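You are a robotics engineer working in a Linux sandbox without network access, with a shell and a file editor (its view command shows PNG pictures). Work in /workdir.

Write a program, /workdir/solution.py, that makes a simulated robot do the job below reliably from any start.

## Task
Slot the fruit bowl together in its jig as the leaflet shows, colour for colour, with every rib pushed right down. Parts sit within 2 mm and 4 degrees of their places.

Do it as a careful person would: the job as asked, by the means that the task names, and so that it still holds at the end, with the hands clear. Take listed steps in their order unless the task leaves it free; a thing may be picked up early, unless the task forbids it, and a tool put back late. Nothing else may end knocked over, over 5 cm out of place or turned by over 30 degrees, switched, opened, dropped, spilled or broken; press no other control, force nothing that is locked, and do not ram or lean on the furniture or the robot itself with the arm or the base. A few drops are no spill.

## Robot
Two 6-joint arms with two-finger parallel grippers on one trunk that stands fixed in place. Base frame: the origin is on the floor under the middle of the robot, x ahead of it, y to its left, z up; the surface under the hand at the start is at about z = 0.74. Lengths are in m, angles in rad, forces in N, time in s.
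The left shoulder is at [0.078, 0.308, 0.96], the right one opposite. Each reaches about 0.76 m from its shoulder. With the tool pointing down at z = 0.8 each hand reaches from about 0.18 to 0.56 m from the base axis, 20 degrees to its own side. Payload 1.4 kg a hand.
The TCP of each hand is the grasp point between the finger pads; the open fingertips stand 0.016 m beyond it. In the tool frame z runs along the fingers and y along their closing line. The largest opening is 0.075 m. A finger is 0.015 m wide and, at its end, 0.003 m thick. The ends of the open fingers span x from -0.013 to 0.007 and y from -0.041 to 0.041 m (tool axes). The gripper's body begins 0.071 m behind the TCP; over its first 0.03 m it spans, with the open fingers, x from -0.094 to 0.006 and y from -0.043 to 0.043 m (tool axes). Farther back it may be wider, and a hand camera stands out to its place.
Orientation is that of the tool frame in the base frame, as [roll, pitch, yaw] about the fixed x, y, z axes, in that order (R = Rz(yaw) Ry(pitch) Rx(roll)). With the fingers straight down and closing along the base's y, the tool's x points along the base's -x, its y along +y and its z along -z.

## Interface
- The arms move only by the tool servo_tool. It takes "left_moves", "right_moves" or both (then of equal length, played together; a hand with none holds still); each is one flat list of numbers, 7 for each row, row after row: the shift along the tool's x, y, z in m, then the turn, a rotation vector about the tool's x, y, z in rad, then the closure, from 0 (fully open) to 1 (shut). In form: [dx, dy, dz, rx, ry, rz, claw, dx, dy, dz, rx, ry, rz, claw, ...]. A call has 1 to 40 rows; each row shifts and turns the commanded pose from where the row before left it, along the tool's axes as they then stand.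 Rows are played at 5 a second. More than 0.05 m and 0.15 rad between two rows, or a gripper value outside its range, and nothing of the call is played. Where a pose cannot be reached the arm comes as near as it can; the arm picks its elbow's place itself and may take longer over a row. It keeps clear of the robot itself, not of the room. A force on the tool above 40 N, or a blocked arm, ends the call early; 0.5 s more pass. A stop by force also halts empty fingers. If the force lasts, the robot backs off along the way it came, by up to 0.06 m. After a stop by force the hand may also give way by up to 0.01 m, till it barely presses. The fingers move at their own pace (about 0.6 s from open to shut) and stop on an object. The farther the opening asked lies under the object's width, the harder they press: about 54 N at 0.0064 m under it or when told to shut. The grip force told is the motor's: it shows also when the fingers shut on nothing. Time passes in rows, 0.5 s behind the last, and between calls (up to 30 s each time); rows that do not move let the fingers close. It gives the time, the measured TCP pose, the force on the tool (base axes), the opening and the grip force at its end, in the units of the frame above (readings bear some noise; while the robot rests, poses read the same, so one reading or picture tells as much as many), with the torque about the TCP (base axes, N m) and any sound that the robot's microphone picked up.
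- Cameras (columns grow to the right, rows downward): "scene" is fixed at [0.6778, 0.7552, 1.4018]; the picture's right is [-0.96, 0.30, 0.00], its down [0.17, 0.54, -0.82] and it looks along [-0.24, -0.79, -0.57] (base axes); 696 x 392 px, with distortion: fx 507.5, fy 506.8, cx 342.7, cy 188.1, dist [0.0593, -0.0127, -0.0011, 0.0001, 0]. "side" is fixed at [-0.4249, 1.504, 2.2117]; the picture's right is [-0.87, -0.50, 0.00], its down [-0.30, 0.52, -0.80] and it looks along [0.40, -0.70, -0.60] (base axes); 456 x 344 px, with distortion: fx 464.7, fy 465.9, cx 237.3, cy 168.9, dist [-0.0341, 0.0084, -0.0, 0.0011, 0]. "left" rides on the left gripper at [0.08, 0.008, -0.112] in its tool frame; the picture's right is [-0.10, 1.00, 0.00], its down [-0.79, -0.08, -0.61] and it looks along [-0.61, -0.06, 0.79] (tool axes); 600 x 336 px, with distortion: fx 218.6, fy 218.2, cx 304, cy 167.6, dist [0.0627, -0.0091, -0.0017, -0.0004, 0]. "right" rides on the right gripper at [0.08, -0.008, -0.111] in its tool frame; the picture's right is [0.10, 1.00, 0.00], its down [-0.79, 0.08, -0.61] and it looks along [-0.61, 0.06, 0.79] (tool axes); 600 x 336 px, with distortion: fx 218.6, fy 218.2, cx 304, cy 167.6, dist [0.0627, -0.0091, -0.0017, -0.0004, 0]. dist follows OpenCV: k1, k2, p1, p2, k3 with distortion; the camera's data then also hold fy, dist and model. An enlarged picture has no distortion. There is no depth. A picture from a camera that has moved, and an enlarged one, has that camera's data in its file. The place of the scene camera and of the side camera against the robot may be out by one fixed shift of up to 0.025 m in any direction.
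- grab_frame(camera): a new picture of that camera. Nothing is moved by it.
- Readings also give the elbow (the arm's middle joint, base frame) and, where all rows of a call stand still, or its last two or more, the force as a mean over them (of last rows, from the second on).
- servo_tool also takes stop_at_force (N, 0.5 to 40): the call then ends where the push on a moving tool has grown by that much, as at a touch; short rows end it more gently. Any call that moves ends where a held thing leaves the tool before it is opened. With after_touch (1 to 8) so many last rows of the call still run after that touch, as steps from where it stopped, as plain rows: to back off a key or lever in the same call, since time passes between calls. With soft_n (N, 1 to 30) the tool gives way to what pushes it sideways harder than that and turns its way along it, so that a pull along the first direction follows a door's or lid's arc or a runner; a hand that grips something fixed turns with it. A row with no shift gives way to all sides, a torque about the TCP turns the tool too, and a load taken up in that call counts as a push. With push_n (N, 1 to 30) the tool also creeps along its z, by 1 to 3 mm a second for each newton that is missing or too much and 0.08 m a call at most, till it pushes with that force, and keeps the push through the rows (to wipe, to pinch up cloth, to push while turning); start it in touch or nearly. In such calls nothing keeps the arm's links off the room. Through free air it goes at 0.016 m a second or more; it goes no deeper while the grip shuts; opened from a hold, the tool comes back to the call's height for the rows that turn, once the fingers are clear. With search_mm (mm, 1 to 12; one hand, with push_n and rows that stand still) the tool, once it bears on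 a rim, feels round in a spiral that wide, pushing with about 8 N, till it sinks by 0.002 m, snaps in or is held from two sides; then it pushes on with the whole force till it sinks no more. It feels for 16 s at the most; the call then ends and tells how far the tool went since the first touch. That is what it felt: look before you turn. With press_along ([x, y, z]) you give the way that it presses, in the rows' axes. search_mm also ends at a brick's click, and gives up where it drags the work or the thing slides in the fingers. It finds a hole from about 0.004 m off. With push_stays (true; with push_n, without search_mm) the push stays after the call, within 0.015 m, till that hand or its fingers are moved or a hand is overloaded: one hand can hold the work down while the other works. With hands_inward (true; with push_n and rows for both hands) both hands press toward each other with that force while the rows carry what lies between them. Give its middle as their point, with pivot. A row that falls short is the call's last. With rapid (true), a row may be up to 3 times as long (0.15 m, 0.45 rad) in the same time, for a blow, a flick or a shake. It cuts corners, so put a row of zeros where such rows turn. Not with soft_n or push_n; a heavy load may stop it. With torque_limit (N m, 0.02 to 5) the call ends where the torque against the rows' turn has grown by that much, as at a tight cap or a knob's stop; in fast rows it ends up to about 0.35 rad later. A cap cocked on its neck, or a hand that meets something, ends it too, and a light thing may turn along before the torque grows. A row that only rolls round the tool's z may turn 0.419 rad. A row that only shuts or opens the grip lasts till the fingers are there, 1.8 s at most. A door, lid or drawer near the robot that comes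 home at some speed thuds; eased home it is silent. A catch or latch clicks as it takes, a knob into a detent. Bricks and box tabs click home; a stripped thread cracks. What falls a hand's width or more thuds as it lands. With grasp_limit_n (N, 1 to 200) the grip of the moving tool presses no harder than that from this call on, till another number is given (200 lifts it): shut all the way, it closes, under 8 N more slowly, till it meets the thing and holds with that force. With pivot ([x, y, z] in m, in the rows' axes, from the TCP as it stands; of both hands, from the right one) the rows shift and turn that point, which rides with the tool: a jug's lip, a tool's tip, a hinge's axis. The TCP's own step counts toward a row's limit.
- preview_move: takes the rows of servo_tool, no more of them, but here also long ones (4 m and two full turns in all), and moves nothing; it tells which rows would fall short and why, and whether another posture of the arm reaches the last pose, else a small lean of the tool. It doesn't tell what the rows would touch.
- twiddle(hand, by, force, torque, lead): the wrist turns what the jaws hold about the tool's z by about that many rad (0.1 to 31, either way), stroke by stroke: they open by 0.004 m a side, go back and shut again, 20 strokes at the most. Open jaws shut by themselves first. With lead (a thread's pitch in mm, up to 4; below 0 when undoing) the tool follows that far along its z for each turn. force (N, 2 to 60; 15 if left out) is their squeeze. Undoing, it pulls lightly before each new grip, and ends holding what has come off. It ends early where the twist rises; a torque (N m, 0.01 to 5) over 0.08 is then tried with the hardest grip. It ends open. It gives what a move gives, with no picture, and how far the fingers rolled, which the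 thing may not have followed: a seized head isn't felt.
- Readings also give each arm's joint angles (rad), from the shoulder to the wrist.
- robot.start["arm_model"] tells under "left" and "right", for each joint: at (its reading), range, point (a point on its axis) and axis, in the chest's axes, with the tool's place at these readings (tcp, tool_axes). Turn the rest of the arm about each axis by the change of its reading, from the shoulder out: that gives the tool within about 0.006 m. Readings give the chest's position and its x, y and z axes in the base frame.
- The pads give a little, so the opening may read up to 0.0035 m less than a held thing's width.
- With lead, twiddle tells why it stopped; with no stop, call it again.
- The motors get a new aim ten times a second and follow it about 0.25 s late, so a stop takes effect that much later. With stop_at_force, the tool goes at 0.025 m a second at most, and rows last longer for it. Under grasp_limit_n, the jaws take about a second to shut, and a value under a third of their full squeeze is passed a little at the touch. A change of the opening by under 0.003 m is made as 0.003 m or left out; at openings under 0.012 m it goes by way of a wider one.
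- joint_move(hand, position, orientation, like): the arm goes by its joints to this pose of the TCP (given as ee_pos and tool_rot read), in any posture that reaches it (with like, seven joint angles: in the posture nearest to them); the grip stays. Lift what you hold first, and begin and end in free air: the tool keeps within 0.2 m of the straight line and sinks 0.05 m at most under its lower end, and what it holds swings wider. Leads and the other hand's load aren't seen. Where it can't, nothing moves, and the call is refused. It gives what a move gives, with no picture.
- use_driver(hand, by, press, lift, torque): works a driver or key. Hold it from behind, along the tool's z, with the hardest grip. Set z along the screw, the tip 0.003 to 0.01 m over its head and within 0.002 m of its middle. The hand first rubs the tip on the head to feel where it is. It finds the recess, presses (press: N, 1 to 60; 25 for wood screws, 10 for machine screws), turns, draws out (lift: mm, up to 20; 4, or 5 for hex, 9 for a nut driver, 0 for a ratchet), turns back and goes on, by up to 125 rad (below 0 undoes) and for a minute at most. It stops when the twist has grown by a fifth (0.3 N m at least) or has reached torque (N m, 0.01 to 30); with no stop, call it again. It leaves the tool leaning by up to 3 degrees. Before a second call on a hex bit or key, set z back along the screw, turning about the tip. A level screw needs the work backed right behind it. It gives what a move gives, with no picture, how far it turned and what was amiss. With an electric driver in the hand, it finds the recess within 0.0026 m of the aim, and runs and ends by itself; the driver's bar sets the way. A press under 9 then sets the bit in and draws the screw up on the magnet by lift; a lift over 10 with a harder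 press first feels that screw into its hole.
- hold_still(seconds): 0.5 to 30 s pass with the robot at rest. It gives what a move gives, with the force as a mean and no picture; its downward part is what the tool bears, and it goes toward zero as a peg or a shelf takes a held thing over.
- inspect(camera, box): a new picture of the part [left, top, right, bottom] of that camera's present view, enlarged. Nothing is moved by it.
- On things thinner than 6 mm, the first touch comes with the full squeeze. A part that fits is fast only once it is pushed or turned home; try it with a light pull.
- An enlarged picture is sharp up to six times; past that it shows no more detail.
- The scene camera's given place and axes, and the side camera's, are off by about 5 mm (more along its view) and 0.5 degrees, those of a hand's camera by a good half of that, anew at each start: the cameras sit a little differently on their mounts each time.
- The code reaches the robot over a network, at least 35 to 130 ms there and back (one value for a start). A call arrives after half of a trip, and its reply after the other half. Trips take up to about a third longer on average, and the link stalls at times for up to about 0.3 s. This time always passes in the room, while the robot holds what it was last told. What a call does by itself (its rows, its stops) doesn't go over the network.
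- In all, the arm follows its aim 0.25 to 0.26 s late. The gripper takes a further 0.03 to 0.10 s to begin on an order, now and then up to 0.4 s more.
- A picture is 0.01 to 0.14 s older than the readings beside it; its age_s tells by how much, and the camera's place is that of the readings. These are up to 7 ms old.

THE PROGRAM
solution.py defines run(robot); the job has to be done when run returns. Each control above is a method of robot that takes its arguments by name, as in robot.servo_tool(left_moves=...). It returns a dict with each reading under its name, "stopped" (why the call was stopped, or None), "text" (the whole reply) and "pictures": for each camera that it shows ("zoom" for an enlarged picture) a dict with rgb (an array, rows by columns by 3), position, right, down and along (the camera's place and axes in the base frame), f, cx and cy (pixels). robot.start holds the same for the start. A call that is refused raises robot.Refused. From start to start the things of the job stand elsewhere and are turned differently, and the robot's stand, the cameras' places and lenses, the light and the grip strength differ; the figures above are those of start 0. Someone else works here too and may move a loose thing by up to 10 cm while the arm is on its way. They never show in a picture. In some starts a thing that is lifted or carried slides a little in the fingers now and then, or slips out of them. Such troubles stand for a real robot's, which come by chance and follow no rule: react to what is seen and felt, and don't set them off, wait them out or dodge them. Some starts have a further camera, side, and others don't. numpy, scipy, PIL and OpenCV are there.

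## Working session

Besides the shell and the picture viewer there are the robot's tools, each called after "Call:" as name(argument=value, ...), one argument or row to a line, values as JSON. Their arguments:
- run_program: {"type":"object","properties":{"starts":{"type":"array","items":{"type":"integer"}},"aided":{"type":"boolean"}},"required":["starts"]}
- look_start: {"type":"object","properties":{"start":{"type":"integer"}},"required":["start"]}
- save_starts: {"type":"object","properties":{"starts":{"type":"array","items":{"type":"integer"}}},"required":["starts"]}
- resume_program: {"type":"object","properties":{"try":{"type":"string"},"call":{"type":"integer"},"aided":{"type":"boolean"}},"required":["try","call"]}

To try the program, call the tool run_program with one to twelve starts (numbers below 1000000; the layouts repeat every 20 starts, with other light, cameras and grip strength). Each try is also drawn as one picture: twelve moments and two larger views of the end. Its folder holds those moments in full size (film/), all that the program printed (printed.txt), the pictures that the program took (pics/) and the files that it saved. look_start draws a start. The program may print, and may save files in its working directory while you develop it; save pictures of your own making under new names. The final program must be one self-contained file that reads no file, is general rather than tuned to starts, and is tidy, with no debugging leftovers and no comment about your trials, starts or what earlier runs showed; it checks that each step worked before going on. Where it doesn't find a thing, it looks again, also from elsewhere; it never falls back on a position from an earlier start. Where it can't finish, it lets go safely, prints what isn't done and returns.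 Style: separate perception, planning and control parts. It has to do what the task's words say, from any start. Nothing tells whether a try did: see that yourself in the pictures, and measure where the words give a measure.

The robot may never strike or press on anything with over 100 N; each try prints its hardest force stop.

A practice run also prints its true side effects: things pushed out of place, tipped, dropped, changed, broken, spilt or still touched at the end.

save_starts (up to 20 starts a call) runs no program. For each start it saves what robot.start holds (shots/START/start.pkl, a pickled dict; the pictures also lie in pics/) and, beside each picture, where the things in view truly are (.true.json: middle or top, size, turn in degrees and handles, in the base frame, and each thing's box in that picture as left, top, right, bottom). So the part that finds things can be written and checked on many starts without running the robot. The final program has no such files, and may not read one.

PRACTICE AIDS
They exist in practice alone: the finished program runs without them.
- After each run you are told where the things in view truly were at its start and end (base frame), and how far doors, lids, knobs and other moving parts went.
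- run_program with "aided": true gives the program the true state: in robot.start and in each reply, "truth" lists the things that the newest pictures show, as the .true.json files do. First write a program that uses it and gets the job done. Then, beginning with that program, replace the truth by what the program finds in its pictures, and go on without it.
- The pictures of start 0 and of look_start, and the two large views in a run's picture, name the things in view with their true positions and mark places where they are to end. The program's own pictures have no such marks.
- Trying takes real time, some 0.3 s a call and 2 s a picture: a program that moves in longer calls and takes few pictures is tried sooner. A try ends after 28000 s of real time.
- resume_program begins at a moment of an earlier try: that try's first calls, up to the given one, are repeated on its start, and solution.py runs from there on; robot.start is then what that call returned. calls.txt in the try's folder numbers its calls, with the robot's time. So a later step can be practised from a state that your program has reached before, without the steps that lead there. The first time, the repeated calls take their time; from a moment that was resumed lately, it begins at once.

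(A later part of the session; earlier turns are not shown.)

```bash
cd /workdir && sed -n 1680,2300p solution.py | cut -c1-200 | head -c 29500
```

```text
        super().__init__(robot.start, side)
        self.robot = robot
        self.aim, self.lag = self.q, np.array([-self.LAG, self.LAG])
        self.take_aim()

    def take_aim(self):
        """Makes the commanded pose a known one: the pose that the hand has."""
        with contextlib.suppress(self.robot.Refused):
            reply = self.robot.joint_move(hand=self.side, position=list(self.reading[0]),
                                          orientation=list(self.reading[1]), like=list(self.angles))
            self.aim = self.q
            self.read(reply)
            self.update()

    def rows(self, poses):
        return np.c_[gap(poses[:-1], poses[1:]), np.full(len(poses) - 1, 1 - self.opening / WIDEST)]

    def can_follow(self, postures):
        """Asks the robot whether the arm would get through these postures without meeting itself or the other."""
        some = postures[np.linspace(0, len(postures) - 1, min(len(postures), 36)).astype(int)]
        rows = self.rows(self.chain.forward(np.r_[[self.aim], some]))
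        try:
            return "fall short" not in self.robot.preview_move(**{f"{self.side}_moves": rows.ravel().tolist()})["text"]
        except self.robot.Refused:
            return False

    def play(self, aims):
        """Commands these postures, one a row."""
        poses = [self.chain.forward(self.aim)]
        for pose in self.chain.forward(np.array(aims)):
            poses += line(poses[-1], pose, 45, 8)
        rows = self.rows(np.array(poses))
        for part in np.array_split(rows, (len(rows) + 39) // 40):
            reply = self.robot.servo_tool(**{f"{self.side}_moves": part.ravel().tolist()})
            fault = reply["stopped"] or ("out of reach" in reply["text"] and "the pose is out of reach")
            if fault:
                break
        self.aim = aims[-1]
        for arm in (self, self.partner):
            arm.read(reply)
            arm.update()
            if fault:
                arm.aim = arm.q
                arm.take_aim()
        for arm in (self, self.partner):
            if arm.rib and arm.width <= THICKNESS / 2:
                rib, arm.rib = arm.rib, None
                rib.lost = True
                raise Trouble(f"the {rib.pattern.name} slipped out of the {arm.side} hand")
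        if fault:
            raise Trouble(f"the {self.side} arm's move ended early ({fault})")

    def set_opening(self, opening):
        self.opening = min(opening, WIDEST)
        self.play([self.aim] * 2)

    def let_go(self, play):
        self.rib = None
        self.set_opening(self.width + play)

    def follow(self, postures, speed=25, free=True):
        """Goes through these postures, gently at both ends, at up to `speed` mm a row."""
        path = np.r_[[self.q], postures]
        poses = self.chain.forward(path)
        length = np.r_[0, np.cumsum(np.linalg.norm(gap(poses[:-1], poses[1:]) * (1, 1, 1, 0.2, 0.2, 0.2), axis=1))]
        pace = np.linspace(0, 1, int(1.5 * length[-1] / (speed * MM)) + 3)
        stations = length[-1] * pace ** 2 * (3 - 2 * pace)
        path = np.transpose([np.interp(stations, length, angles) for angles in path.T])
        lead, swing = np.clip(self.aim - self.q, *self.lag), self.lag[1] - self.lag[0]
        stroke, aims = np.zeros(6), []
        for before, q in zip(path, path[1:]):
            lead = np.clip(lead + swing * (q - before) / 0.002, *self.lag)
            stroke = np.clip(stroke + (q - before) / 0.004, -1, 1)
            aims.append(q + lead)
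            self.calibration.moved(before)
        self.play(aims)
        if free:
            self.learn_lag(np.where(np.abs(stroke) == 1, stroke, 0))

    def move(self, tools, speed=25, free=True):
        """Goes through these true tool poses."""
        self.follow(self.calibration.posture(np.array(tools))[0], speed, free)

    def move_straight(self, tool, speed=12, free=True):
        self.move(line(self.body.pose, tool, 5), speed, free)

    def rise(self, height):
        self.move_straight(raised(self.body.pose, height), 15, free=False)

    def learn_lag(self, sense):
        for joint in np.flatnonzero(sense):
            way = int(sense[joint] > 0)
            seen = np.clip(sense[joint] * (self.aim - self.q)[joint], 0, 2.2 * self.LAG[joint])
            self.lag[way, joint] += 0.3 * (sense[joint] * seen - self.lag[way, joint])

    def settle(self, goal, tolerance, tries):
        """Brings the held rib, or else the tool, toward a pose close by, till it is within the tolerance."""
        attached = inv(self.hold()) if self.rib else np.eye(4)
        for _ in range(tries):
            error = gap(self.body.pose @ attached, goal)
            if (np.abs(error) < tolerance).all():
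                return
            turns = correction(self.chain.jacobian(self.q, attached)[1], error, tolerance)
            sense = np.where(np.abs(turns) > 4e-4, np.sign(turns), 0)
            play = self.calibration.play + sense * self.calibration.BACKLASH
            lead = np.clip(sense * (self.aim - self.q), np.abs(self.lag[(sense > 0).astype(int), range(6)]), 3 * self.LAG)
            aim = np.where(sense == 0, (self.q + self.lag.mean(0) + self.aim) / 2, self.q + turns + play + sense * lead)
            self.play([(aim + self.aim) / 2, aim])

    def view(self, focus=None):
        """A picture of the hand's camera, enlarged round the points `focus` if they are given."""
        if focus is None:
            picture = self.robot.grab_frame(camera=self.side)["pictures"][self.side]
        else:
            size = np.array(self.camera["rgb"].shape[1::-1])
            seen = carry(inv(self.eye.pose), focus)
            pixels = seen[:, :2] / np.maximum(seen[:, 2:], NEAR) * self.camera["f"] + (self.camera["cx"], self.camera["cy"])
            extent = size * np.clip(((pixels.max(0) - pixels.min(0) + 16) / size).max(), 0.25, 0.9)
            low = np.clip((pixels.max(0) + pixels.min(0) - extent) / 2, 0, size - extent)
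            box = np.r_[low, low + extent].round().astype(int).tolist()
            picture = self.robot.inspect(camera=self.side, box=box)["pictures"]["zoom"]
        self.q = self.chain.posture(camera_pose(picture) @ inv(self.calibration.told_mount), self.q)
        self.update()
        return View(picture, self.eye, picture["f"] / self.camera["f"])


# ======================================================================================
# Control: the job
# ======================================================================================

class Job:
    # Where a hand watches from: heading inward and elevation (degrees), distance (mm).
    WATCH, WATCH_HANDOVER = (52, 36, 350), (40, 30, 330)
    SEARCH = ((5, 62, 360), (35, 45, 380), (70, 58, 360))
    VARIANTS = ((0, 0, 0), (-15, 6, 20), (15, 0, 40))
    APPROACH = 45 * MM
    # How nearly a rib is to be in line with its slots, and how far above its goal it counts as blocked.
    IN_LINE, BLOCKED = sigma((0.7, 0.6, 3.5), (1.2, 0.8, 0.3)), 6 * MM

    def __init__(self, robot):
        self.robot = robot
        self.arms = [Arm(robot, "left"), Arm(robot, "right")]
        self.arms[0].partner, self.arms[1].partner = self.arms[::-1]
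        self.scene = Scene(self.arms)
        self.troubles, self.failed_picks, self.put_off = [], [], []

    def holder(self):
        return next((arm for arm in self.arms if arm.rib), None)

    # ---- moving about and looking ----

    def obstacles(self, arm):
        return np.r_[self.scene.obstacles(arm.rib), arm.partner.body.points()]

    def go(self, arm, goal):
        """Takes a hand to a pose if it has a free way there; says if it had."""
        way = next(filter(arm.can_follow, itertools.islice(ways(arm, goal, self.obstacles(arm)), 8)), None)
        if way is not None:
            arm.follow(way)
        return way is not None

    def travel(self, arm, goal):
        """Takes a hand to a pose; an empty partner makes room if need be."""
        other = arm.partner
        if not (self.go(arm, goal) or not other.rib and self.go(other, rest_pose(other)) and self.go(arm, goal)):
            raise Trouble(f"the {arm.side} hand has no free way")

    def rest(self, arm):
        if np.linalg.norm(gap(arm.body.pose, rest_pose(arm))[:3]) > 30 * MM:
            self.travel(arm, rest_pose(arm))

    def face(self, arm, viewpoint, target=None, normal=None):
        """Takes an empty hand to where its camera sees the target, or else the jig."""
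        target = self.scene.jig.pose[:3, 3] if target is None else target
        goal = vantage(arm, target, self.obstacles(arm), *viewpoint, normal)
        if goal is None:
            raise Trouble(f"the {arm.side} hand has no place to look from")
        self.travel(arm, goal)
        if arm.opening < WIDEST:
            arm.set_opening(WIDEST)

    def look(self, arms, loose=(), focus=None, loaded=False):
        """Takes pictures with these hands and brings the scene up to date; gives the views and their fit."""
        views = [arm.view(None if arm.rib else focus) for arm in arms]
        pinches_before = {arm: arm.pinch() for arm in arms if arm.rib}
        fit = self.scene.fix(arms, views, loose, loaded)
        if fit is None:
            raise Trouble("the pictures don't show what was expected")
        for arm, before in pinches_before.items():
            if (np.abs(gap(before, arm.pinch())) > sigma(7, 6)).any():
                raise Trouble(f"the {arm.rib.pattern.name} slid in the {arm.side} hand")
        return views, fit

    def bowl_focus(self, *extra):
        return np.concatenate([carry(self.scene.jig.pose, corners(self.scene.jig.solids[1:])), *extra])

    # ---- finding things ----

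    def jig_sightings(self):
        """Gives the jig as one camera after another shows it, with the hands moved about in between."""
        for spot, inward in ((None, 0), ((0.18, 0.48, 1.0), 0), ((0.28, 0.27, 1.0), 40)):
            for arm in self.arms if spot else []:
                position = np.multiply(spot, (1, arm.outward, 1))
                arm.move(line(arm.body.pose, tool_pose(position, -inward * arm.outward * DEG, inward / 3 * DEG)))
            for camera in [name for name in ("scene", "side") if name in self.robot.start["pictures"]]:
                picture = self.robot.grab_frame(camera=camera)["pictures"][camera]
                yield find_jig(View(picture, Body(pose=camera_pose(picture))), sigma(12, 0.6))
            for arm in self.arms if inward else []:
                yield find_jig(arm.view(), sigma(10, 3))

    def calibrate(self, arm):
        """Looks at the jig from several sides; says if it was seen where it is thought to be."""
        seen = 0
        for viewpoint in ((55, 55, 420), (75, 45, 380), (45, 38, 400)):
            with contextlib.suppress(Trouble):
                self.face(arm, viewpoint)
                seen += self.scene.orient(arm, arm.view())
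        return seen >= 2

    def survey(self):
        scene = self.scene
        for scene.jig in filter(None, self.jig_sightings()):
            if all(self.calibrate(arm) for arm in self.arms):
                break
        else:
            raise Trouble("the jig was not found")
        for (aside, inward), arm in itertools.product(((250, 0), (280, 20), (190, -15), (380, 0)), self.arms):
            if len(scene.racks) < len(KINDS):
                target = scene.jig.pose[:3, 3] + np.array([-15, aside * arm.outward, 0]) * MM
                with contextlib.suppress(Trouble):
                    self.face(arm, (inward, 55, 380), target)
                    (view,), _ = self.look([arm])
                    scene.add_rack(view, target)
        if len(scene.racks) < len(KINDS):
            raise Trouble("the racks of ribs were not found")
        for arm in self.arms:
            self.face(arm, (25, 45, 400), scene.jig.pose[:3, 3] + Y * arm.outward * 90 * MM)
        loose = [(rack, flat(1.5, 0.3)) for rack in scene.racks.values()]
        loose += [(rib, sigma((3, 1, 0.2), (1.5, 0.2, 0.4))) for rib in scene.ribs]
        if scene.name_woods(self.look(self.arms, loose)[0]):
            self.look(self.arms, loose)

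    def stills(self, target, viewpoints, focus=None):
        """Views of the target by each hand in turn, which stay good after the hands have moved on."""
        stills = []
        for arm in self.arms:
            self.rest(arm.partner)
            for viewpoint in viewpoints:
                with contextlib.suppress(Trouble):
                    self.face(arm, viewpoint, target)
                    (view,), _ = self.look([arm], focus=focus)
                    stills.append(view.still([hand.body for hand in self.arms]))
        return stills

    def take_stock(self):
        """Looks over the bowl and the racks; ribs that aren't in their places count as lost."""
        scene, views = self.scene, []
        for aside in (0, 200, -200):
            views += self.stills(carry(scene.jig.pose, Y * aside * MM), self.SEARCH[:2])
        if views:
            ribs = [rib for rib in scene.ribs if not rib.lost]
            fit = Fit(views, scene.things(), [Belief(rib, sigma(1.5, 1)) for rib in ribs], (4, 3, 3))
            scene.lose([rib for rib in ribs if fit.belies([rib], None, 0.3)])

    def find_again(self, rib):
        """Looks for a lost rib: first round where it was last, then all over the work place."""
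        scene, views = self.scene, []
        seats = [seat for pattern, seat in scene.vacancies() if pattern is rib.pattern]
        slots = [rack.pose @ slot for rack in scene.racks.values() for slot in rack_slots(len(rack.solids) - 2)]
        hints = np.array([rib.pose] + seats + slots)
        for spot in [rib.middle(), *carry(scene.jig.pose, grid((-50, -200), (0, -300, 300), 0))]:
            views += self.stills(np.r_[spot[:2], TABLE_HEIGHT], self.SEARCH)
            if views and find_rib(views, scene.things(), rib, hints) > 0.4:
                views += self.stills(rib.middle(), ((25, 58, 320),), rib.points())
                support = Fit(views, scene.things() + [rib], [Belief(rib, sigma(3, 3))], (4, 3, 3)).support(rib)
                if support > 0.4:
                    rib.lost = False
                    scene.seats.update((rib, facing(seat, rib)) for seat in seats if is_in_slots(rib, seat))
                    return
        raise Hopeless(f"the {rib.pattern.name} is not to be found")

    # ---- handling a rib ----

    def close_in(self, arm, rib, grasp, lookers):
        """Slides the open fingers onto their hold and shuts them; backs off again if that doesn't work."""
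        try:
            for back in (24 * MM, 0):
                goal = grasp.tool(rib.pose, back)
                arm.move_straight(goal)
                arm.settle(goal, sigma((1.5, 1.2, 1.5), 1.2), 4)
                self.look(lookers)
                error = gap(grasp.tool(rib.pose, back), arm.body.pose)
                if np.linalg.norm(error[:3]) > 10 * MM:
                    raise Trouble(f"the {arm.side} hand can't get at the {rib.pattern.name}")
            arm.set_opening(0)
            if abs(arm.width - span(rib.pattern, grasp.hold)) > (2 if by_faces(grasp.hold) else 5):
                raise Trouble(f"the {arm.side} hand missed the {rib.pattern.name}")
        except Trouble:
            arm.set_opening(grasp.opening)
            arm.move_straight(grasp.tool(rib.pose, self.APPROACH))
            rib.lost = not self.holder()
            raise
        arm.partner.rib = None
        arm.rib, arm.grip = rib, inv(grasp.hold @ nudge(error * IN_PLANE) @ arm.calibration.mount())
        arm.update()

    def pick_up(self, rib, route):
        choice = route.best_pick(rib, self.failed_picks)
        if choice is None or len(self.failed_picks) > 3:
            rib.lost, self.failed_picks = True, []
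            self.put_off.append(rib)
            raise Trouble(f"the {rib.pattern.name} can't be taken hold of")
        arm, rib.pose, grasp = choice
        self.failed_picks.append((arm, grasp.tool(rib.pose)))
        for hand in self.arms:
            hand.take_aim()
        self.rest(arm.partner)
        arm.set_opening(grasp.opening)
        self.travel(arm, grasp.tool(rib.pose, self.APPROACH))
        views, fit = self.look([arm], [(rib, WAITING)])
        if not self.scene.confirm(rib, views, fit):
            rib.lost = True
            raise Trouble(f"the {rib.pattern.name} is not where it was")
        if self.scene.name_woods(views):
            raise Trouble("some ribs were taken for the wrong wood")
        self.close_in(arm, rib, grasp, [arm])
        if self.scene.row_of(rib) is None:
            arm.rise(30 * MM)
        self.failed_picks.pop()

    def hand_over(self, giver, place, hold):
        rib, taker, grasp = giver.rib, giver.partner, Grasp(hold, THICKNESS + HANDOVER_PLAY)
        self.rest(taker)
        self.travel(giver, place @ giver.hold())
        self.face(taker, self.WATCH_HANDOVER, rib.middle() - Z * 40 * MM, rib.pose[:3, 1])
        self.look(self.arms)
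        taker.set_opening(grasp.opening)
        self.travel(taker, grasp.tool(rib.pose, self.APPROACH))
        self.look(self.arms)
        away = inv(giver.hold()) @ backed(giver.hold(), 40 * MM)
        self.close_in(taker, rib, grasp, self.arms)
        giver.let_go(HANDOVER_PLAY)
        giver.move_straight(giver.body.pose @ away, free=False)
        self.rest(giver)

    def put_down(self, arm):
        rib = arm.rib
        self.go(arm.partner, rest_pose(arm.partner))
        places = itertools.islice(resting_places(arm, self.obstacles(arm)), 0, 120, 10)
        goal = next((place for place in places if self.go(arm, raised(place, 30 * MM))), None)
        if goal is None:
            raise Trouble(f"there is no place to put the {rib.pattern.name} down")
        arm.move_straight(goal, 5, free=False)
        arm.let_go(PICK_PLAY)
        rib.lost = True
        arm.move_straight(arm.body.pose @ shift(z=-self.APPROACH), 8, free=False)

    def align(self, arm, goal, focus):
        """Brings the held rib as near as it will come to a pose close by, as both cameras show it; gives the error."""
        for tries in range(5):
            self.look(self.arms, focus=focus)
            error = gap(goal, arm.rib.pose)
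            blocked = tries > 0 and error[2] > self.BLOCKED
            if blocked or tries == 4 or (np.abs(error) < (1.3 if tries < 3 else 2.2) * self.IN_LINE).all():
                return error
            arm.settle(goal, self.IN_LINE, 8)

    def watch(self, arm, seat):
        """Has the other hand watch the held rib at a seat; gives the points that its pictures are to show."""
        rib, viewpoint = arm.rib, np.add(self.WATCH, self.VARIANTS[len(self.troubles) % len(self.VARIANTS)])
        first = rib.pattern.entry_heights()[0]
        self.face(arm.partner, viewpoint, seat[:3, 3] + Z * first / 2, seat[:3, 1])
        focus = self.bowl_focus(rib.points(seat), rib.points(raised(seat, first)))
        _, fit = self.look(self.arms, focus=focus, loaded=stands_in(rib, seat))
        gone = [other for other in self.scene.seats if fit.belies([other], None, 0.12)]
        if gone:
            self.scene.lose(gone)
            raise Trouble(f"the {gone[0].pattern.name} has left its seat")
        return focus

    def draw_out(self, arm, row):
        """Lifts the held rib out of a row of slots. It is levelled first, since a cocked rib drags others along."""
        focus, error = self.watch(arm, row), gap(row, arm.rib.pose)
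        row, clear = row @ shift(x=error[0] * (abs(error[0]) > 4 * MM)), arm.rib.pattern.entry_heights()[0] + 5 * MM
        for height in np.arange(max(0, error[2]), clear, 15 * MM):
            arm.move_straight(raised(row, height) @ arm.hold(), 4, free=False)
            self.align(arm, raised(row, height), focus)
        arm.rise(30 * MM)

    def line_up(self, arm, seat, lean, focus):
        """Brings the held rib to the mouth of its slots, lifting it no more than need be; gives the error left."""
        first, gate = arm.rib.pattern.entry_heights()
        heights = [first, gate] if offset(arm.rib, seat)[2] > gate + 3 * MM else [gate]
        for height in heights:
            goal, free = leaning(seat, height + 4 * MM, lean), not stands_in(arm.rib, seat)
            if arm.rib.pose[2, 3] < goal[2, 3]:
                arm.move_straight(leaning(seat, height + 4 * MM + (first - gate) / 3, lean) @ arm.hold(), 4, free=False)
            arm.move_straight(goal @ arm.hold(), 8 if free else 4, free)
            error = self.align(arm, goal, focus)
            if error[2] > self.BLOCKED:
                break
        return error

    def set_in(self, arm, seat, lean):
        """Lowers the held rib into its slots and lets go once it is seen to be in."""
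        rib, pattern = arm.rib, arm.rib.pattern
        first, gate = pattern.entry_heights()
        if not stands_in(rib, seat):
            self.travel(arm, leaning(seat, first + 25 * MM, lean) @ arm.hold())
        focus, aim = self.watch(arm, seat), mouth(seat, pattern, self.scene.jig)
        for tries in range(5):
            if is_in_slots(rib, seat):
                high, error = offset(rib, seat)[2] + 3 * MM, np.zeros(6)
            else:
                high, error = gate + 2 * MM, self.line_up(arm, aim, lean, focus)
            if error[2] > self.BLOCKED:
                continue
            # What is left of the error is kept: to reverse a joint on the way down would do more harm.
            kept = nudge(np.clip(error, -2 * self.IN_LINE, 2 * self.IN_LINE) * (1, 1, 0, 1, 0, 1)) @ arm.hold()
            low = max(release_height(pattern, seat @ arm.hold(), self.scene.obstacles(rib)), 3 * MM if lean else 0)
            way = way_in(pattern, aim, lean, high, low, tries)
            arm.move([pose @ kept for pose in way], 3 if tries or pattern.blunt_height() else 4, free=False)
            self.look(self.arms, focus=focus, loaded=True)
            error = gap(seat, rib.pose)
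            if pattern.is_engaged(error):
                arm.play([(arm.aim + arm.q) / 2])
                arm.let_go(RELEASE_PLAY)
                self.scene.seats[rib] = seat
                arm.rise(35 * MM)
                return
        raise Trouble(f"the {pattern.name} does not go into its slots")

    def bring(self, rib, seat):
        """Takes the rib from where it is, in a hand or not, to its seat."""
        route = Route(self.arms, rib.pattern, seat, self.scene.jig, self.scene.obstacles(rib))
        if not self.holder():
            self.pick_up(rib, route)
        for _ in range(4):
            arm = self.holder()
            action, *details = route.next_step(arm, arm.hold())
            row = self.scene.row_of(rib)
            if row is not None and not (action == "set in" and np.allclose(row, details[0])):
                self.draw_out(arm, row)
            if action == "set in":
                return self.set_in(arm, *details)
            if action is None:
                break
            self.hand_over(arm, *details)
        self.put_down(self.holder())
        raise Trouble(f"no hold on the {rib.pattern.name} led to its seat")

    def press(self, rib):
        """Pushes a rib that stands proud down with shut fingertips."""
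        choice = pressing_pose(self.arms, rib, self.scene.obstacles(rib))
        if choice is None:
            raise Trouble(f"the {rib.pattern.name} can't be pressed")
        arm, tool = choice
        touch = carry(inv(rib.pose), fingertip(tool))
        depth = min(fingertip(tool)[2] - self.scene.seats[rib][2, 3] - touch[2], 15 * MM) + 12 * MM
        self.rest(arm.partner)
        self.travel(arm, raised(tool, 30 * MM))
        arm.set_opening(0)
        arm.move_straight(raised(tool, 8 * MM))
        for _ in range(2):
            self.look([arm])
            arm.settle(raised(tool, 8 * MM), sigma((2, 0.8, 2), 1.5), 3)
        arm.move_straight(raised(tool, -depth), 3, free=False)
        arm.move_straight(raised(tool, 30 * MM), 8, free=False)

    def check_bowl(self, in_view):
        """Sees that the ribs set in so far are right down, pressing if need be; gives those that aren't."""
        seats = self.scene.seats
        for presses_left in (3, 2, 1, 0):
            for arm in [] if in_view else self.arms:
                self.face(arm, self.WATCH)
            focus = self.bowl_focus(*(rib.points(seat) for rib, seat in seats.items()))
            strays = self.scene.strays([arm.view(focus) for arm in self.arms])
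            if strays is None:
                raise Trouble("the bowl is not seen")
            proud = [rib for rib, support in strays.items() if support > 0.3 and is_in_slots(rib, seats[rib])]
            if not presses_left or not strays or not (proud or in_view):
                self.scene.lose(set(strays) - set(proud))
                return list(strays)
            if not in_view:
                self.press(proud[0])
            in_view = False

    # ---- the whole job ----

    def free_hand(self):
        """Lets go of a rib that is still held: where it is if it stands in slots, else on the table."""
        arm = self.holder()
        if arm and self.scene.row_of(arm.rib) is None:
            self.put_down(arm)
        elif arm:
            arm.rib.lost = True
            arm.let_go(RELEASE_PLAY)
            arm.rise(35 * MM)

    def recover(self):
        """Takes empty hands aside and finds lost ribs. After the same trouble three times, it doubts all the ribs."""
        afresh = self.troubles.count(self.troubles[-1]) % 3 == 0
        if afresh or any(rib.lost for rib in self.scene.ribs):
            self.free_hand()
        for arm in self.arms:
            if not arm.rib:
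                if arm.opening == 0:
                    arm.let_go(RELEASE_PLAY)
                self.rest(arm)
        if afresh:
            self.take_stock()
        for rib in self.scene.ribs:
            if rib.lost:
                self.find_again(rib)

    def fill(self, count):
        """Works till so many ribs are in the bowl and the last is right down; gives earlier ones that are not."""
        scene, self.troubles, self.failed_picks, self.put_off = self.scene, [], [], []
        unsettled = False
        while len(self.troubles) < 15:
            try:
                if unsettled:
                    self.recover()
                unsettled, adding = False, len(scene.seats) < count
                if adding:
                    self.bring(*next_task(scene, self.put_off))
                last = list(scene.seats)[-1]
                strays = self.check_bowl(in_view=adding)
                if last in strays:
                    scene.seats.pop(last, None)
                unseated = [rib for rib in strays if rib not in scene.seats]
                if unseated:
                    raise Trouble(f"the {unseated[0].pattern.name} is not right down")
                if len(scene.seats) >= count:
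                    return strays
            except Trouble as trouble:
                print(f"Trying again: {trouble}.")
                self.troubles.append(str(trouble))
                unsettled = True
        raise Hopeless(self.troubles[-1])

    def assemble(self):
        self.survey()
        for count in range(len(self.scene.ribs)):
            self.fill(count + 1)
        strays = self.fill(len(self.scene.ribs))
        if strays:
            raise Hopeless("not right down: " + ", ".join(rib.pattern.name for rib in strays))

    def withdraw(self):
        """Lets go of what a hand still holds, and takes both hands aside."""
        with contextlib.suppress(Trouble, self.robot.Refused):
            self.free_hand()
        for arm in self.arms if self.scene.jig else []:
            with contextlib.suppress(Trouble, self.robot.Refused):
                self.rest(arm)


def run(robot):
    job = Job(robot)
    try:
        job.assemble()
        print("The bowl is together, with every rib right down.")
    except (Trouble, Hopeless, robot.Refused) as trouble:
        total = sum(len(pattern.seats()) for pattern in PATTERNS)
        print(f"The bowl is not finished: {trouble}. {len(job.scene.seats)} of its {total} ribs are set in.")
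    job.withdraw()
```

```bash
cd /workdir && grep -nE "note\(|keep\(|U6|open\(" solution.py; python3 -m pyflakes solution.py 2>&1 | head; cp solution.py final_028.py
```

```text
python3.13: No module named pyflakes
```

Call:
run_program(
  starts=[212,213,214,215,216,217,218,219,220,221,222,223],
  aided=false,
)

```text
start 212: the program ran to its end; ended at 885 s after 662 calls; force stops 0; side effects: none; picture: runs/028_start212/film.png
truly, at the start (base frame, m): long maple rib middle [0.558, 0.103, 0.785], turned -6.0 degrees; long padauk rib middle [0.568, 0.198, 0.785], turned -6.0 degrees; long walnut rib middle [0.551, 0.039, 0.785], turned -6.0 degrees; long walnut rib middle [0.561, 0.135, 0.785], turned -6.0 degrees; long padauk rib middle [0.555, 0.071, 0.785], turned -6.0 degrees; long maple rib middle [0.565, 0.167, 0.785], turned -6.0 degrees; short maple rib middle [0.499, -0.456, 0.785], turned -6.0 degrees; short oak rib middle [0.509, -0.36, 0.784], turned -6.0 degrees; short padauk rib middle [0.493, -0.52, 0.784], turned -6.0 degrees; short walnut rib middle [0.506, -0.392, 0.784], turned -6.0 degrees; short padauk rib middle [0.513, -0.329, 0.784], turned -6.0 degrees; short oak rib middle [0.496, -0.488, 0.784], turned -6.0 degrees; short maple rib middle [0.503, -0.424, 0.785], turned -6.0 degrees; bow tie middle [0.384, 0.761, 0.748], turned -84.0 degrees
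truly, at the end (base frame, m): long maple rib middle [0.617, -0.153, 0.785], turned 84.0 degrees; long padauk rib middle [0.481, -0.139, 0.785], turned -96.0 degrees; long walnut rib middle [0.549, -0.146, 0.785], turned 84.0 degrees; long walnut rib middle [0.515, -0.143, 0.785], turned -96.0 degrees; long padauk rib middle [0.583, -0.15, 0.785], turned -96.0 degrees; long maple rib middle [0.447, -0.136, 0.785], turned -96.0 degrees; short maple rib middle [0.521, -0.246, 0.785], turned -6.0 degrees; short oak rib middle [0.539, -0.077, 0.784], turned -6.0 degrees; short padauk rib middle [0.528, -0.178, 0.784], turned -6.0 degrees; short walnut rib middle [0.532, -0.145, 0.784], turned -6.0 degrees; short padauk rib middle [0.535, -0.111, 0.784], turned -6.0 degrees; short oak rib middle [0.525, -0.212, 0.784], turned -6.0 degrees; short maple rib middle [0.543, -0.043, 0.785], turned -6.0 degrees
The bowl is together, with every rib right down.

start 213: the program ran to its end; ended at 1039 s after 810 calls; force stops 0; side effects: none; picture: runs/028_start213/film.png
truly, at the start (base frame, m): long maple rib middle [0.558, 0.153, 0.785], turned -6.0 degrees; long padauk rib middle [0.568, 0.248, 0.785], turned -6.0 degrees; long walnut rib middle [0.551, 0.089, 0.785], turned -6.0 degrees; long walnut rib middle [0.561, 0.185, 0.785], turned -6.0 degrees; long padauk rib middle [0.555, 0.121, 0.785], turned -6.0 degrees; long maple rib middle [0.565, 0.217, 0.785], turned -6.0 degrees; short maple rib middle [0.499, -0.406, 0.785], turned -6.0 degrees; short oak rib middle [0.509, -0.31, 0.784], turned -6.0 degrees; short padauk rib middle [0.493, -0.47, 0.784], turned -6.0 degrees; short walnut rib middle [0.506, -0.342, 0.784], turned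 -6.0 degrees; short padauk rib middle [0.513, -0.279, 0.784], turned -6.0 degrees; short oak rib middle [0.496, -0.438, 0.784], turned -6.0 degrees; short maple rib middle [0.503, -0.374, 0.785], turned -6.0 degrees
truly, at the end (base frame, m): long maple rib middle [0.617, -0.103, 0.785], turned -96.0 degrees; long padauk rib middle [0.481, -0.089, 0.785], turned -96.0 degrees; long walnut rib middle [0.515, -0.093, 0.785], turned 84.0 degrees; long walnut rib middle [0.549, -0.096, 0.785], turned -96.0 degrees; long padauk rib middle [0.583, -0.1, 0.785], turned -96.0 degrees; long maple rib middle [0.447, -0.086, 0.785], turned -96.0 degrees; short maple rib middle [0.522, -0.196, 0.785], turned -6.0 degrees; short oak rib middle [0.539, -0.027, 0.784], turned -6.0 degrees; short padauk rib middle [0.528, -0.128, 0.784], turned -6.0 degrees; short walnut rib middle [0.532, -0.095, 0.784], turned -6.0 degrees; short padauk rib middle [0.535, -0.061, 0.784], turned -6.0 degrees; short oak rib middle [0.525, -0.162, 0.784], turned -6.0 degrees; short maple rib middle [0.542, 0.007, 0.785], turned -6.0 degrees
Trying again: the long padauk rib slipped out of the left hand.
Trying again: the long padauk rib slid in the left hand.
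The bowl is together, with every rib right down.

start 214: the program ran to its end; ended at 985 s after 735 calls; force stops 0; side effects: none; picture: runs/028_start214/film.png
truly, at the start (base frame, m): long maple rib middle [0.558, 0.203, 0.785], turned -6.0 degrees; long padauk rib middle [0.568, 0.298, 0.785], turned -6.0 degrees; long walnut rib middle [0.551, 0.139, 0.785], turned -6.0 degrees; long walnut rib middle [0.561, 0.235, 0.785], turned -6.0 degrees; long padauk rib middle [0.555, 0.171, 0.785], turned -6.0 degrees; long maple rib middle [0.565, 0.267, 0.785], turned -6.0 degrees; short maple rib middle [0.499, -0.356, 0.785], turned -6.0 degrees; short oak rib middle [0.509, -0.26, 0.784], turned -6.0 degrees; short padauk rib middle [0.493, -0.42, 0.784], turned -6.0 degrees; short walnut rib middle [0.506, -0.292, 0.784], turned -6.0 degrees; short padauk rib middle [0.513, -0.229, 0.784], turned -6.0 degrees; short oak rib middle [0.496, -0.388, 0.784], turned -6.0 degrees; short maple rib middle [0.503, -0.324, 0.785], turned -6.0 degrees
truly, at the end (base frame, m): long maple rib middle [0.617, -0.053, 0.785], turned -96.0 degrees; long padauk rib middle [0.481, -0.039, 0.785], turned -96.0 degrees; long walnut rib middle [0.515, -0.043, 0.785], turned -96.0 degrees; long walnut rib middle [0.549, -0.046, 0.785], turned -96.0 degrees; long padauk rib middle [0.583, -0.05, 0.785], turned -96.0 degrees; long maple rib middle [0.447, -0.036, 0.785], turned -96.0 degrees; short maple rib middle [0.521, -0.146, 0.785], turned -6.0 degrees; short oak rib middle [0.539, 0.023, 0.784], turned -6.0 degrees; short padauk rib middle [0.528, -0.078, 0.784], turned -6.0 degrees; short walnut rib middle [0.532, -0.045, 0.784], turned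 -6.0 degrees; short padauk rib middle [0.535, -0.011, 0.784], turned -6.0 degrees; short oak rib middle [0.525, -0.112, 0.784], turned -6.0 degrees; short maple rib middle [0.542, 0.057, 0.785], turned 174.0 degrees
Trying again: the short padauk rib slipped out of the right hand.
The bowl is together, with every rib right down.

start 215: the program ran to its end; ended at 1095 s after 852 calls; force stops 0; side effects: none; picture: runs/028_start215/film.png
truly, at the start (base frame, m): long maple rib middle [0.558, 0.203, 0.785], turned -6.0 degrees; long padauk rib middle [0.568, 0.298, 0.785], turned -6.0 degrees; long walnut rib middle [0.551, 0.139, 0.785], turned -6.0 degrees; long walnut rib middle [0.561, 0.235, 0.785], turned -6.0 degrees; long padauk rib middle [0.555, 0.171, 0.785], turned -6.0 degrees; long maple rib middle [0.565, 0.267, 0.785], turned -6.0 degrees; short maple rib middle [0.499, -0.356, 0.785], turned -6.0 degrees; short oak rib middle [0.509, -0.26, 0.784], turned -6.0 degrees; short padauk rib middle [0.493, -0.42, 0.784], turned -6.0 degrees; short walnut rib middle [0.506, -0.292, 0.784], turned -6.0 degrees; short padauk rib middle [0.513, -0.229, 0.784], turned -6.0 degrees; short oak rib middle [0.496, -0.388, 0.784], turned -6.0 degrees; short maple rib middle [0.503, -0.324, 0.785], turned -6.0 degrees
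truly, at the end (base frame, m): long maple rib middle [0.616, -0.053, 0.785], turned -96.0 degrees; long padauk rib middle [0.481, -0.039, 0.785], turned -96.0 degrees; long walnut rib middle [0.515, -0.043, 0.785], turned -96.0 degrees; long walnut rib middle [0.549, -0.046, 0.785], turned -96.0 degrees; long padauk rib middle [0.583, -0.05, 0.785], turned -96.0 degrees; long maple rib middle [0.447, -0.036, 0.785], turned -96.0 degrees; short maple rib middle [0.521, -0.146, 0.785], turned -6.0 degrees; short oak rib middle [0.539, 0.023, 0.784], turned -6.0 degrees; short padauk rib middle [0.528, -0.079, 0.784], turned -6.0 degrees; short walnut rib middle [0.532, -0.045, 0.784], turned -6.0 degrees; short padauk rib middle [0.535, -0.011, 0.784], turned -6.0 degrees; short oak rib middle [0.525, -0.112, 0.784], turned -6.0 degrees; short maple rib middle [0.543, 0.057, 0.785], turned 174.0 degrees
Trying again: the long padauk rib slipped out of the left hand.
The bowl is together, with every rib right down.

start 216: the program ran to its end; ended at 940 s after 767 calls; force stops 0; side effects: none; picture: runs/028_start216/film.png
truly, at the start (base frame, m): long maple rib middle [0.558, 0.203, 0.785], turned -6.0 degrees; long padauk rib middle [0.568, 0.298, 0.785], turned -6.0 degrees; long walnut rib middle [0.551, 0.139, 0.785], turned -6.0 degrees; long walnut rib middle [0.561, 0.235, 0.785], turned -6.0 degrees; long padauk rib middle [0.555, 0.171, 0.785], turned -6.0 degrees; long maple rib middle [0.565, 0.267, 0.785], turned -6.0 degrees; short maple rib middle [0.499, -0.356, 0.785], turned -6.0 degrees; short oak rib middle [0.509, -0.26, 0.784], turned -6.0 degrees; short padauk rib middle [0.493, -0.42, 0.784], turned -6.0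 degrees; short walnut rib middle [0.506, -0.292, 0.784], turned -6.0 degrees; short padauk rib middle [0.513, -0.229, 0.784], turned -6.0 degrees; short oak rib middle [0.496, -0.388, 0.784], turned -6.0 degrees; short maple rib middle [0.503, -0.324, 0.785], turned -6.0 degrees
truly, at the end (base frame, m): long maple rib middle [0.616, -0.053, 0.785], turned -96.0 degrees; long padauk rib middle [0.481, -0.039, 0.785], turned -96.0 degrees; long walnut rib middle [0.515, -0.043, 0.785], turned -96.0 degrees; long walnut rib middle [0.549, -0.046, 0.785], turned -96.0 degrees; long padauk rib middle [0.583, -0.05, 0.785], turned -96.0 degrees; long maple rib middle [0.447, -0.035, 0.785], turned -96.0 degrees; short maple rib middle [0.521, -0.146, 0.785], turned -6.0 degrees; short oak rib middle [0.539, 0.023, 0.784], turned -6.0 degrees; short padauk rib middle [0.528, -0.078, 0.784], turned -6.0 degrees; short walnut rib middle [0.532, -0.045, 0.784], turned -6.0 degrees; short padauk rib middle [0.536, -0.011, 0.784], turned -6.0 degrees; short oak rib middle [0.525, -0.112, 0.784], turned -6.0 degrees; short maple rib middle [0.542, 0.057, 0.785], turned 174.0 degrees
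The bowl is together, with every rib right down.

start 217: the program ran to its end; ended at 1235 s after 907 calls; force stops 0; side effects: none; picture: runs/028_start217/film.png
truly, at the start (base frame, m): long maple rib middle [0.558, 0.203, 0.785], turned -6.0 degrees; long padauk rib middle [0.568, 0.298, 0.785], turned -6.0 degrees; long walnut rib middle [0.551, 0.139, 0.785], turned -6.0 degrees; long walnut rib middle [0.561, 0.235, 0.785], turned -6.0 degrees; long padauk rib middle [0.555, 0.171, 0.785], turned -6.0 degrees; long maple rib middle [0.565, 0.267, 0.785], turned -6.0 degrees; short maple rib middle [0.499, -0.356, 0.785], turned -6.0 degrees; short oak rib middle [0.509, -0.26, 0.784], turned -6.0 degrees; short padauk rib middle [0.493, -0.42, 0.784], turned -6.0 degrees; short walnut rib middle [0.506, -0.292, 0.784], turned -6.0 degrees; short padauk rib middle [0.513, -0.229, 0.784], turned -6.0 degrees; short oak rib middle [0.496, -0.388, 0.784], turned -6.0 degrees; short maple rib middle [0.503, -0.324, 0.785], turned -6.0 degrees
truly, at the end (base frame, m): long maple rib middle [0.617, -0.053, 0.785], turned -96.0 degrees; long padauk rib middle [0.481, -0.039, 0.785], turned -96.0 degrees; long walnut rib middle [0.515, -0.043, 0.785], turned -96.0 degrees; long walnut rib middle [0.549, -0.046, 0.785], turned -96.0 degrees; long padauk rib middle [0.583, -0.05, 0.785], turned -96.0 degrees; long maple rib middle [0.447, -0.036, 0.785], turned -96.0 degrees; short maple rib middle [0.521, -0.146, 0.785], turned -6.0 degrees; short oak rib middle [0.539, 0.023, 0.784], turned -6.0 degrees; short padauk rib middle [0.528, -0.078, 0.784], turned -6.0 degrees; short walnut rib middle [0.532, -0.045, 0.784], turned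 -6.0 degrees; short padauk rib middle [0.535, -0.011, 0.784], turned -6.0 degrees; short oak rib middle [0.525, -0.112, 0.784], turned -6.0 degrees; short maple rib middle [0.542, 0.057, 0.785], turned 174.0 degrees
Trying again: the short maple rib slipped out of the right hand.
Trying again: no hold on the short maple rib led to its seat.
Trying again: the short maple rib slipped out of the right hand.
The bowl is together, with every rib right down.

start 218: the program ran to its end; ended at 1016 s after 753 calls; force stops 0; side effects: none; picture: runs/028_start218/film.png
truly, at the start (base frame, m): long maple rib middle [0.558, 0.203, 0.785], turned -6.0 degrees; long padauk rib middle [0.568, 0.298, 0.785], turned -6.0 degrees; long walnut rib middle [0.551, 0.139, 0.785], turned -6.0 degrees; long walnut rib middle [0.561, 0.235, 0.785], turned -6.0 degrees; long padauk rib middle [0.555, 0.171, 0.785], turned -6.0 degrees; long maple rib middle [0.565, 0.267, 0.785], turned -6.0 degrees; short maple rib middle [0.499, -0.356, 0.785], turned -6.0 degrees; short oak rib middle [0.509, -0.26, 0.784], turned -6.0 degrees; short padauk rib middle [0.493, -0.42, 0.784], turned -6.0 degrees; short walnut rib middle [0.506, -0.292, 0.784], turned -6.0 degrees; short padauk rib middle [0.513, -0.229, 0.784], turned -6.0 degrees; short oak rib middle [0.496, -0.388, 0.784], turned -6.0 degrees; short maple rib middle [0.503, -0.324, 0.785], turned -6.0 degrees
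truly, at the end (base frame, m): long maple rib middle [0.617, -0.053, 0.785], turned -96.0 degrees; long padauk rib middle [0.481, -0.039, 0.785], turned -96.0 degrees; long walnut rib middle [0.549, -0.046, 0.785], turned -96.0 degrees; long walnut rib middle [0.515, -0.043, 0.785], turned -96.0 degrees; long padauk rib middle [0.583, -0.05, 0.785], turned -96.0 degrees; long maple rib middle [0.447, -0.036, 0.785], turned -96.0 degrees; short maple rib middle [0.522, -0.146, 0.785], turned -6.0 degrees; short oak rib middle [0.539, 0.023, 0.784], turned -6.0 degrees; short padauk rib middle [0.528, -0.078, 0.784], turned -6.0 degrees; short walnut rib middle [0.532, -0.045, 0.784], turned -6.0 degrees; short padauk rib middle [0.535, -0.011, 0.784], turned -6.0 degrees; short oak rib middle [0.525, -0.112, 0.784], turned -6.0 degrees; short maple rib middle [0.542, 0.057, 0.785], turned 174.0 degrees
The bowl is together, with every rib right down.

start 219: the program ran to its end; ended at 920 s after 726 calls; force stops 0; side effects: none; picture: runs/028_start219/film.png
truly, at the start (base frame, m): long maple rib middle [0.558, 0.203, 0.785], turned -6.0 degrees; long padauk rib middle [0.568, 0.298, 0.785], turned -6.0 degrees; long walnut rib middle [0.551, 0.139, 0.785], turned -6.0 degrees; long walnut rib middle [0.561, 0.235, 0.785], turned -6.0 degrees; long padauk rib middle [0.555, 0.171, 0.785], turned -6.0 degrees; long maple rib middle [0.565, 0.267, 0.785], turned -6.0 degrees; short maple rib middle [0.499, -0.356, 0.785], turned -6.0 degrees; short oak rib middle [0.509, -0.26, 0.784], turned -6.0 degrees; short padauk rib middle [0.493, -0.42, 0.784], turned -6.0 degrees; short walnut rib middle [0.506, -0.292, 0.784], turned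 -6.0 degrees; short padauk rib middle [0.513, -0.229, 0.784], turned -6.0 degrees; short oak rib middle [0.496, -0.388, 0.784], turned -6.0 degrees; short maple rib middle [0.503, -0.324, 0.785], turned -6.0 degrees
truly, at the end (base frame, m): long maple rib middle [0.616, -0.054, 0.785], turned -96.0 degrees; long padauk rib middle [0.481, -0.039, 0.785], turned -96.0 degrees; long walnut rib middle [0.515, -0.043, 0.785], turned -96.0 degrees; long walnut rib middle [0.549, -0.046, 0.785], turned -96.0 degrees; long padauk rib middle [0.582, -0.05, 0.785], turned -96.0 degrees; long maple rib middle [0.447, -0.035, 0.785], turned -96.0 degrees; short maple rib middle [0.521, -0.146, 0.785], turned -6.0 degrees; short oak rib middle [0.539, 0.023, 0.784], turned -6.0 degrees; short padauk rib middle [0.528, -0.078, 0.784], turned -6.0 degrees; short walnut rib middle [0.532, -0.045, 0.784], turned -6.0 degrees; short padauk rib middle [0.535, -0.011, 0.784], turned -6.0 degrees; short oak rib middle [0.525, -0.112, 0.784], turned -6.0 degrees; short maple rib middle [0.542, 0.057, 0.785], turned 174.0 degrees
The bowl is together, with every rib right down.

start 220: the program ran to its end; ended at 899 s after 691 calls; force stops 0; side effects: none; picture: runs/028_start220/film.png
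truly, at the start (base frame, m): long maple rib middle [0.558, 0.203, 0.785], turned -6.0 degrees; long padauk rib middle [0.568, 0.298, 0.785], turned -6.0 degrees; long walnut rib middle [0.551, 0.139, 0.785], turned -6.0 degrees; long walnut rib middle [0.561, 0.235, 0.785], turned -6.0 degrees; long padauk rib middle [0.555, 0.171, 0.785], turned -6.0 degrees; long maple rib middle [0.565, 0.267, 0.785], turned -6.0 degrees; short maple rib middle [0.499, -0.356, 0.785], turned -6.0 degrees; short oak rib middle [0.509, -0.26, 0.784], turned -6.0 degrees; short padauk rib middle [0.493, -0.42, 0.784], turned -6.0 degrees; short walnut rib middle [0.506, -0.292, 0.784], turned -6.0 degrees; short padauk rib middle [0.513, -0.229, 0.784], turned -6.0 degrees; short oak rib middle [0.496, -0.388, 0.784], turned -6.0 degrees; short maple rib middle [0.503, -0.324, 0.785], turned -6.0 degrees
truly, at the end (base frame, m): long maple rib middle [0.616, -0.053, 0.785], turned -96.0 degrees; long padauk rib middle [0.481, -0.039, 0.785], turned -96.0 degrees; long walnut rib middle [0.515, -0.043, 0.785], turned -96.0 degrees; long walnut rib middle [0.549, -0.046, 0.785], turned -96.0 degrees; long padauk rib middle [0.583, -0.05, 0.785], turned -96.0 degrees; long maple rib middle [0.447, -0.036, 0.785], turned -96.0 degrees; short maple rib middle [0.521, -0.146, 0.785], turned -6.0 degrees; short oak rib middle [0.539, 0.023, 0.784], turned -6.0 degrees; short padauk rib middle [0.528, -0.078, 0.784], turned -6.0 degrees; short walnut rib middle [0.532, -0.045, 0.784], turned -6.0 degrees; short padauk rib middle [0.535, -0.011, 0.784], turned -6.0 degrees; short oak rib middle [0.525, -0.112, 0.784], turned -6.0 degrees; short maple rib middle [0.542, 0.057, 0.785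], turned 174.0 degrees
The bowl is together, with every rib right down.

start 221: the program ran to its end; ended at 915 s after 716 calls; force stops 0; side effects: none; picture: runs/028_start221/film.png
truly, at the start (base frame, m): long maple rib middle [0.558, 0.153, 0.785], turned -6.0 degrees; long padauk rib middle [0.568, 0.249, 0.785], turned -6.0 degrees; long walnut rib middle [0.551, 0.09, 0.785], turned -6.0 degrees; long walnut rib middle [0.561, 0.185, 0.785], turned -6.0 degrees; long padauk rib middle [0.555, 0.121, 0.785], turned -6.0 degrees; long maple rib middle [0.565, 0.217, 0.785], turned -6.0 degrees; short maple rib middle [0.499, -0.406, 0.785], turned -6.0 degrees; short oak rib middle [0.509, -0.31, 0.784], turned -6.0 degrees; short padauk rib middle [0.493, -0.469, 0.784], turned -6.0 degrees; short walnut rib middle [0.506, -0.342, 0.784], turned -6.0 degrees; short padauk rib middle [0.513, -0.278, 0.784], turned -6.0 degrees; short oak rib middle [0.496, -0.438, 0.784], turned -6.0 degrees; short maple rib middle [0.503, -0.374, 0.785], turned -6.0 degrees
truly, at the end (base frame, m): long maple rib middle [0.616, -0.104, 0.785], turned -96.0 degrees; long padauk rib middle [0.481, -0.089, 0.785], turned -96.0 degrees; long walnut rib middle [0.515, -0.093, 0.785], turned -96.0 degrees; long walnut rib middle [0.549, -0.096, 0.785], turned -96.0 degrees; long padauk rib middle [0.582, -0.1, 0.785], turned -96.0 degrees; long maple rib middle [0.447, -0.086, 0.785], turned -96.0 degrees; short maple rib middle [0.542, 0.007, 0.785], turned -6.0 degrees; short oak rib middle [0.539, -0.027, 0.784], turned -6.0 degrees; short padauk rib middle [0.528, -0.128, 0.784], turned -6.0 degrees; short walnut rib middle [0.532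, -0.094, 0.784], turned -6.0 degrees; short padauk rib middle [0.535, -0.061, 0.784], turned -6.0 degrees; short oak rib middle [0.525, -0.162, 0.784], turned -6.0 degrees; short maple rib middle [0.521, -0.196, 0.785], turned -6.0 degrees
The bowl is together, with every rib right down.

start 222: the program ran to its end; ended at 873 s after 671 calls; force stops 0; side effects: none; picture: runs/028_start222/film.png
truly, at the start (base frame, m): long maple rib middle [0.558, 0.203, 0.785], turned -6.0 degrees; long padauk rib middle [0.568, 0.298, 0.785], turned -6.0 degrees; long walnut rib middle [0.551, 0.139, 0.785], turned -6.0 degrees; long walnut rib middle [0.561, 0.235, 0.785], turned -6.0 degrees; long padauk rib middle [0.555, 0.171, 0.785], turned -6.0 degrees; long maple rib middle [0.565, 0.267, 0.785], turned -6.0 degrees; short maple rib middle [0.499, -0.356, 0.785], turned -6.0 degrees; short oak rib middle [0.509, -0.26, 0.784], turned -6.0 degrees; short padauk rib middle [0.493, -0.42, 0.784], turned -6.0 degrees; short walnut rib middle [0.506, -0.292, 0.784], turned -6.0 degrees; short padauk rib middle [0.513, -0.229, 0.784], turned -6.0 degrees; short oak rib middle [0.496, -0.388, 0.784], turned -6.0 degrees; short maple rib middle [0.503, -0.324, 0.785], turned -6.0 degrees
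truly, at the end (base frame, m): long maple rib middle [0.616, -0.053, 0.785], turned -96.0 degrees; long padauk rib middle [0.481, -0.039, 0.785], turned -96.0 degrees; long walnut rib middle [0.515, -0.043, 0.785], turned -96.0 degrees; long walnut rib middle [0.549, -0.046, 0.785], turned -96.0 degrees; long padauk rib middle [0.583, -0.05, 0.785], turned -96.0 degrees; long maple rib middle [0.447, -0.036, 0.785], turned -96.0 degrees; short maple rib middle [0.522, -0.146, 0.785], turned -6.0 degrees; short oak rib middle [0.539, 0.023, 0.784], turned -6.0 degrees; short padauk rib middle [0.528, -0.078, 0.784], turned -6.0 degrees; short walnut rib middle [0.532, -0.045, 0.784], turned -6.0 degrees; short padauk rib middle [0.535, -0.011, 0.784], turned -6.0 degrees; short oak rib middle [0.525, -0.112, 0.784], turned -6.0 degrees; short maple rib middle [0.542, 0.057, 0.785], turned 174.0 degrees
The bowl is together, with every rib right down.

start 223: the program ran to its end; ended at 903 s after 718 calls; force stops 0; side effects: none; picture: runs/028_start223/film.png
truly, at the start (base frame, m): long maple rib middle [0.558, 0.203, 0.785], turned -6.0 degrees; long padauk rib middle [0.568, 0.298, 0.785], turned -6.0 degrees; long walnut rib middle [0.551, 0.139, 0.785], turned -6.0 degrees; long walnut rib middle [0.561, 0.235, 0.785], turned -6.0 degrees; long padauk rib middle [0.555, 0.171, 0.785], turned -6.0 degrees; long maple rib middle [0.565, 0.267, 0.785], turned -6.0 degrees; short maple rib middle [0.499, -0.356, 0.785], turned -6.0 degrees; short oak rib middle [0.509, -0.26, 0.784], turned -6.0 degrees; short padauk rib middle [0.493, -0.42, 0.784], turned -6.0 degrees; short walnut rib middle [0.506, -0.292, 0.784], turned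 -6.0 degrees; short padauk rib middle [0.513, -0.229, 0.784], turned -6.0 degrees; short oak rib middle [0.496, -0.388, 0.784], turned -6.0 degrees; short maple rib middle [0.503, -0.324, 0.785], turned -6.0 degrees
truly, at the end (base frame, m): long maple rib middle [0.616, -0.053, 0.785], turned -96.0 degrees; long padauk rib middle [0.481, -0.039, 0.785], turned -96.0 degrees; long walnut rib middle [0.515, -0.043, 0.785], turned -96.0 degrees; long walnut rib middle [0.549, -0.046, 0.785], turned -96.0 degrees; long padauk rib middle [0.582, -0.05, 0.785], turned -96.0 degrees; long maple rib middle [0.447, -0.036, 0.785], turned -96.0 degrees; short maple rib middle [0.522, -0.146, 0.785], turned -6.0 degrees; short oak rib middle [0.539, 0.023, 0.784], turned -6.0 degrees; short padauk rib middle [0.528, -0.078, 0.784], turned -6.0 degrees; short walnut rib middle [0.532, -0.045, 0.784], turned -6.0 degrees; short padauk rib middle [0.535, -0.011, 0.784], turned -6.0 degrees; short oak rib middle [0.525, -0.112, 0.784], turned -6.0 degrees; short maple rib middle [0.542, 0.057, 0.785], turned 174.0 degrees
The bowl is together, with every rib right down.
```

```bash
cd /workdir && ls runs/028_start217 runs/028_start217/film | head -40; cat runs/028_start217/printed.txt; cmp solution.py final_028.py && echo same
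```

```text
runs/028_start217:
calls.txt
film
film.png
pics
printed.txt
solution.py

runs/028_start217/film:
00_0s.png
01_33s.png
02_87s.png
03_130s.png
04_192s.png
05_302s.png
06_417s.png
07_639s.png
08_748s.png
09_879s.png
10_1089s.png
11_1235s.png
Trying again: the short maple rib slipped out of the right hand.
Trying again: no hold on the short maple rib led to its seat.
Trying again: the short maple rib slipped out of the right hand.
The bowl is together, with every rib right down.
same
```

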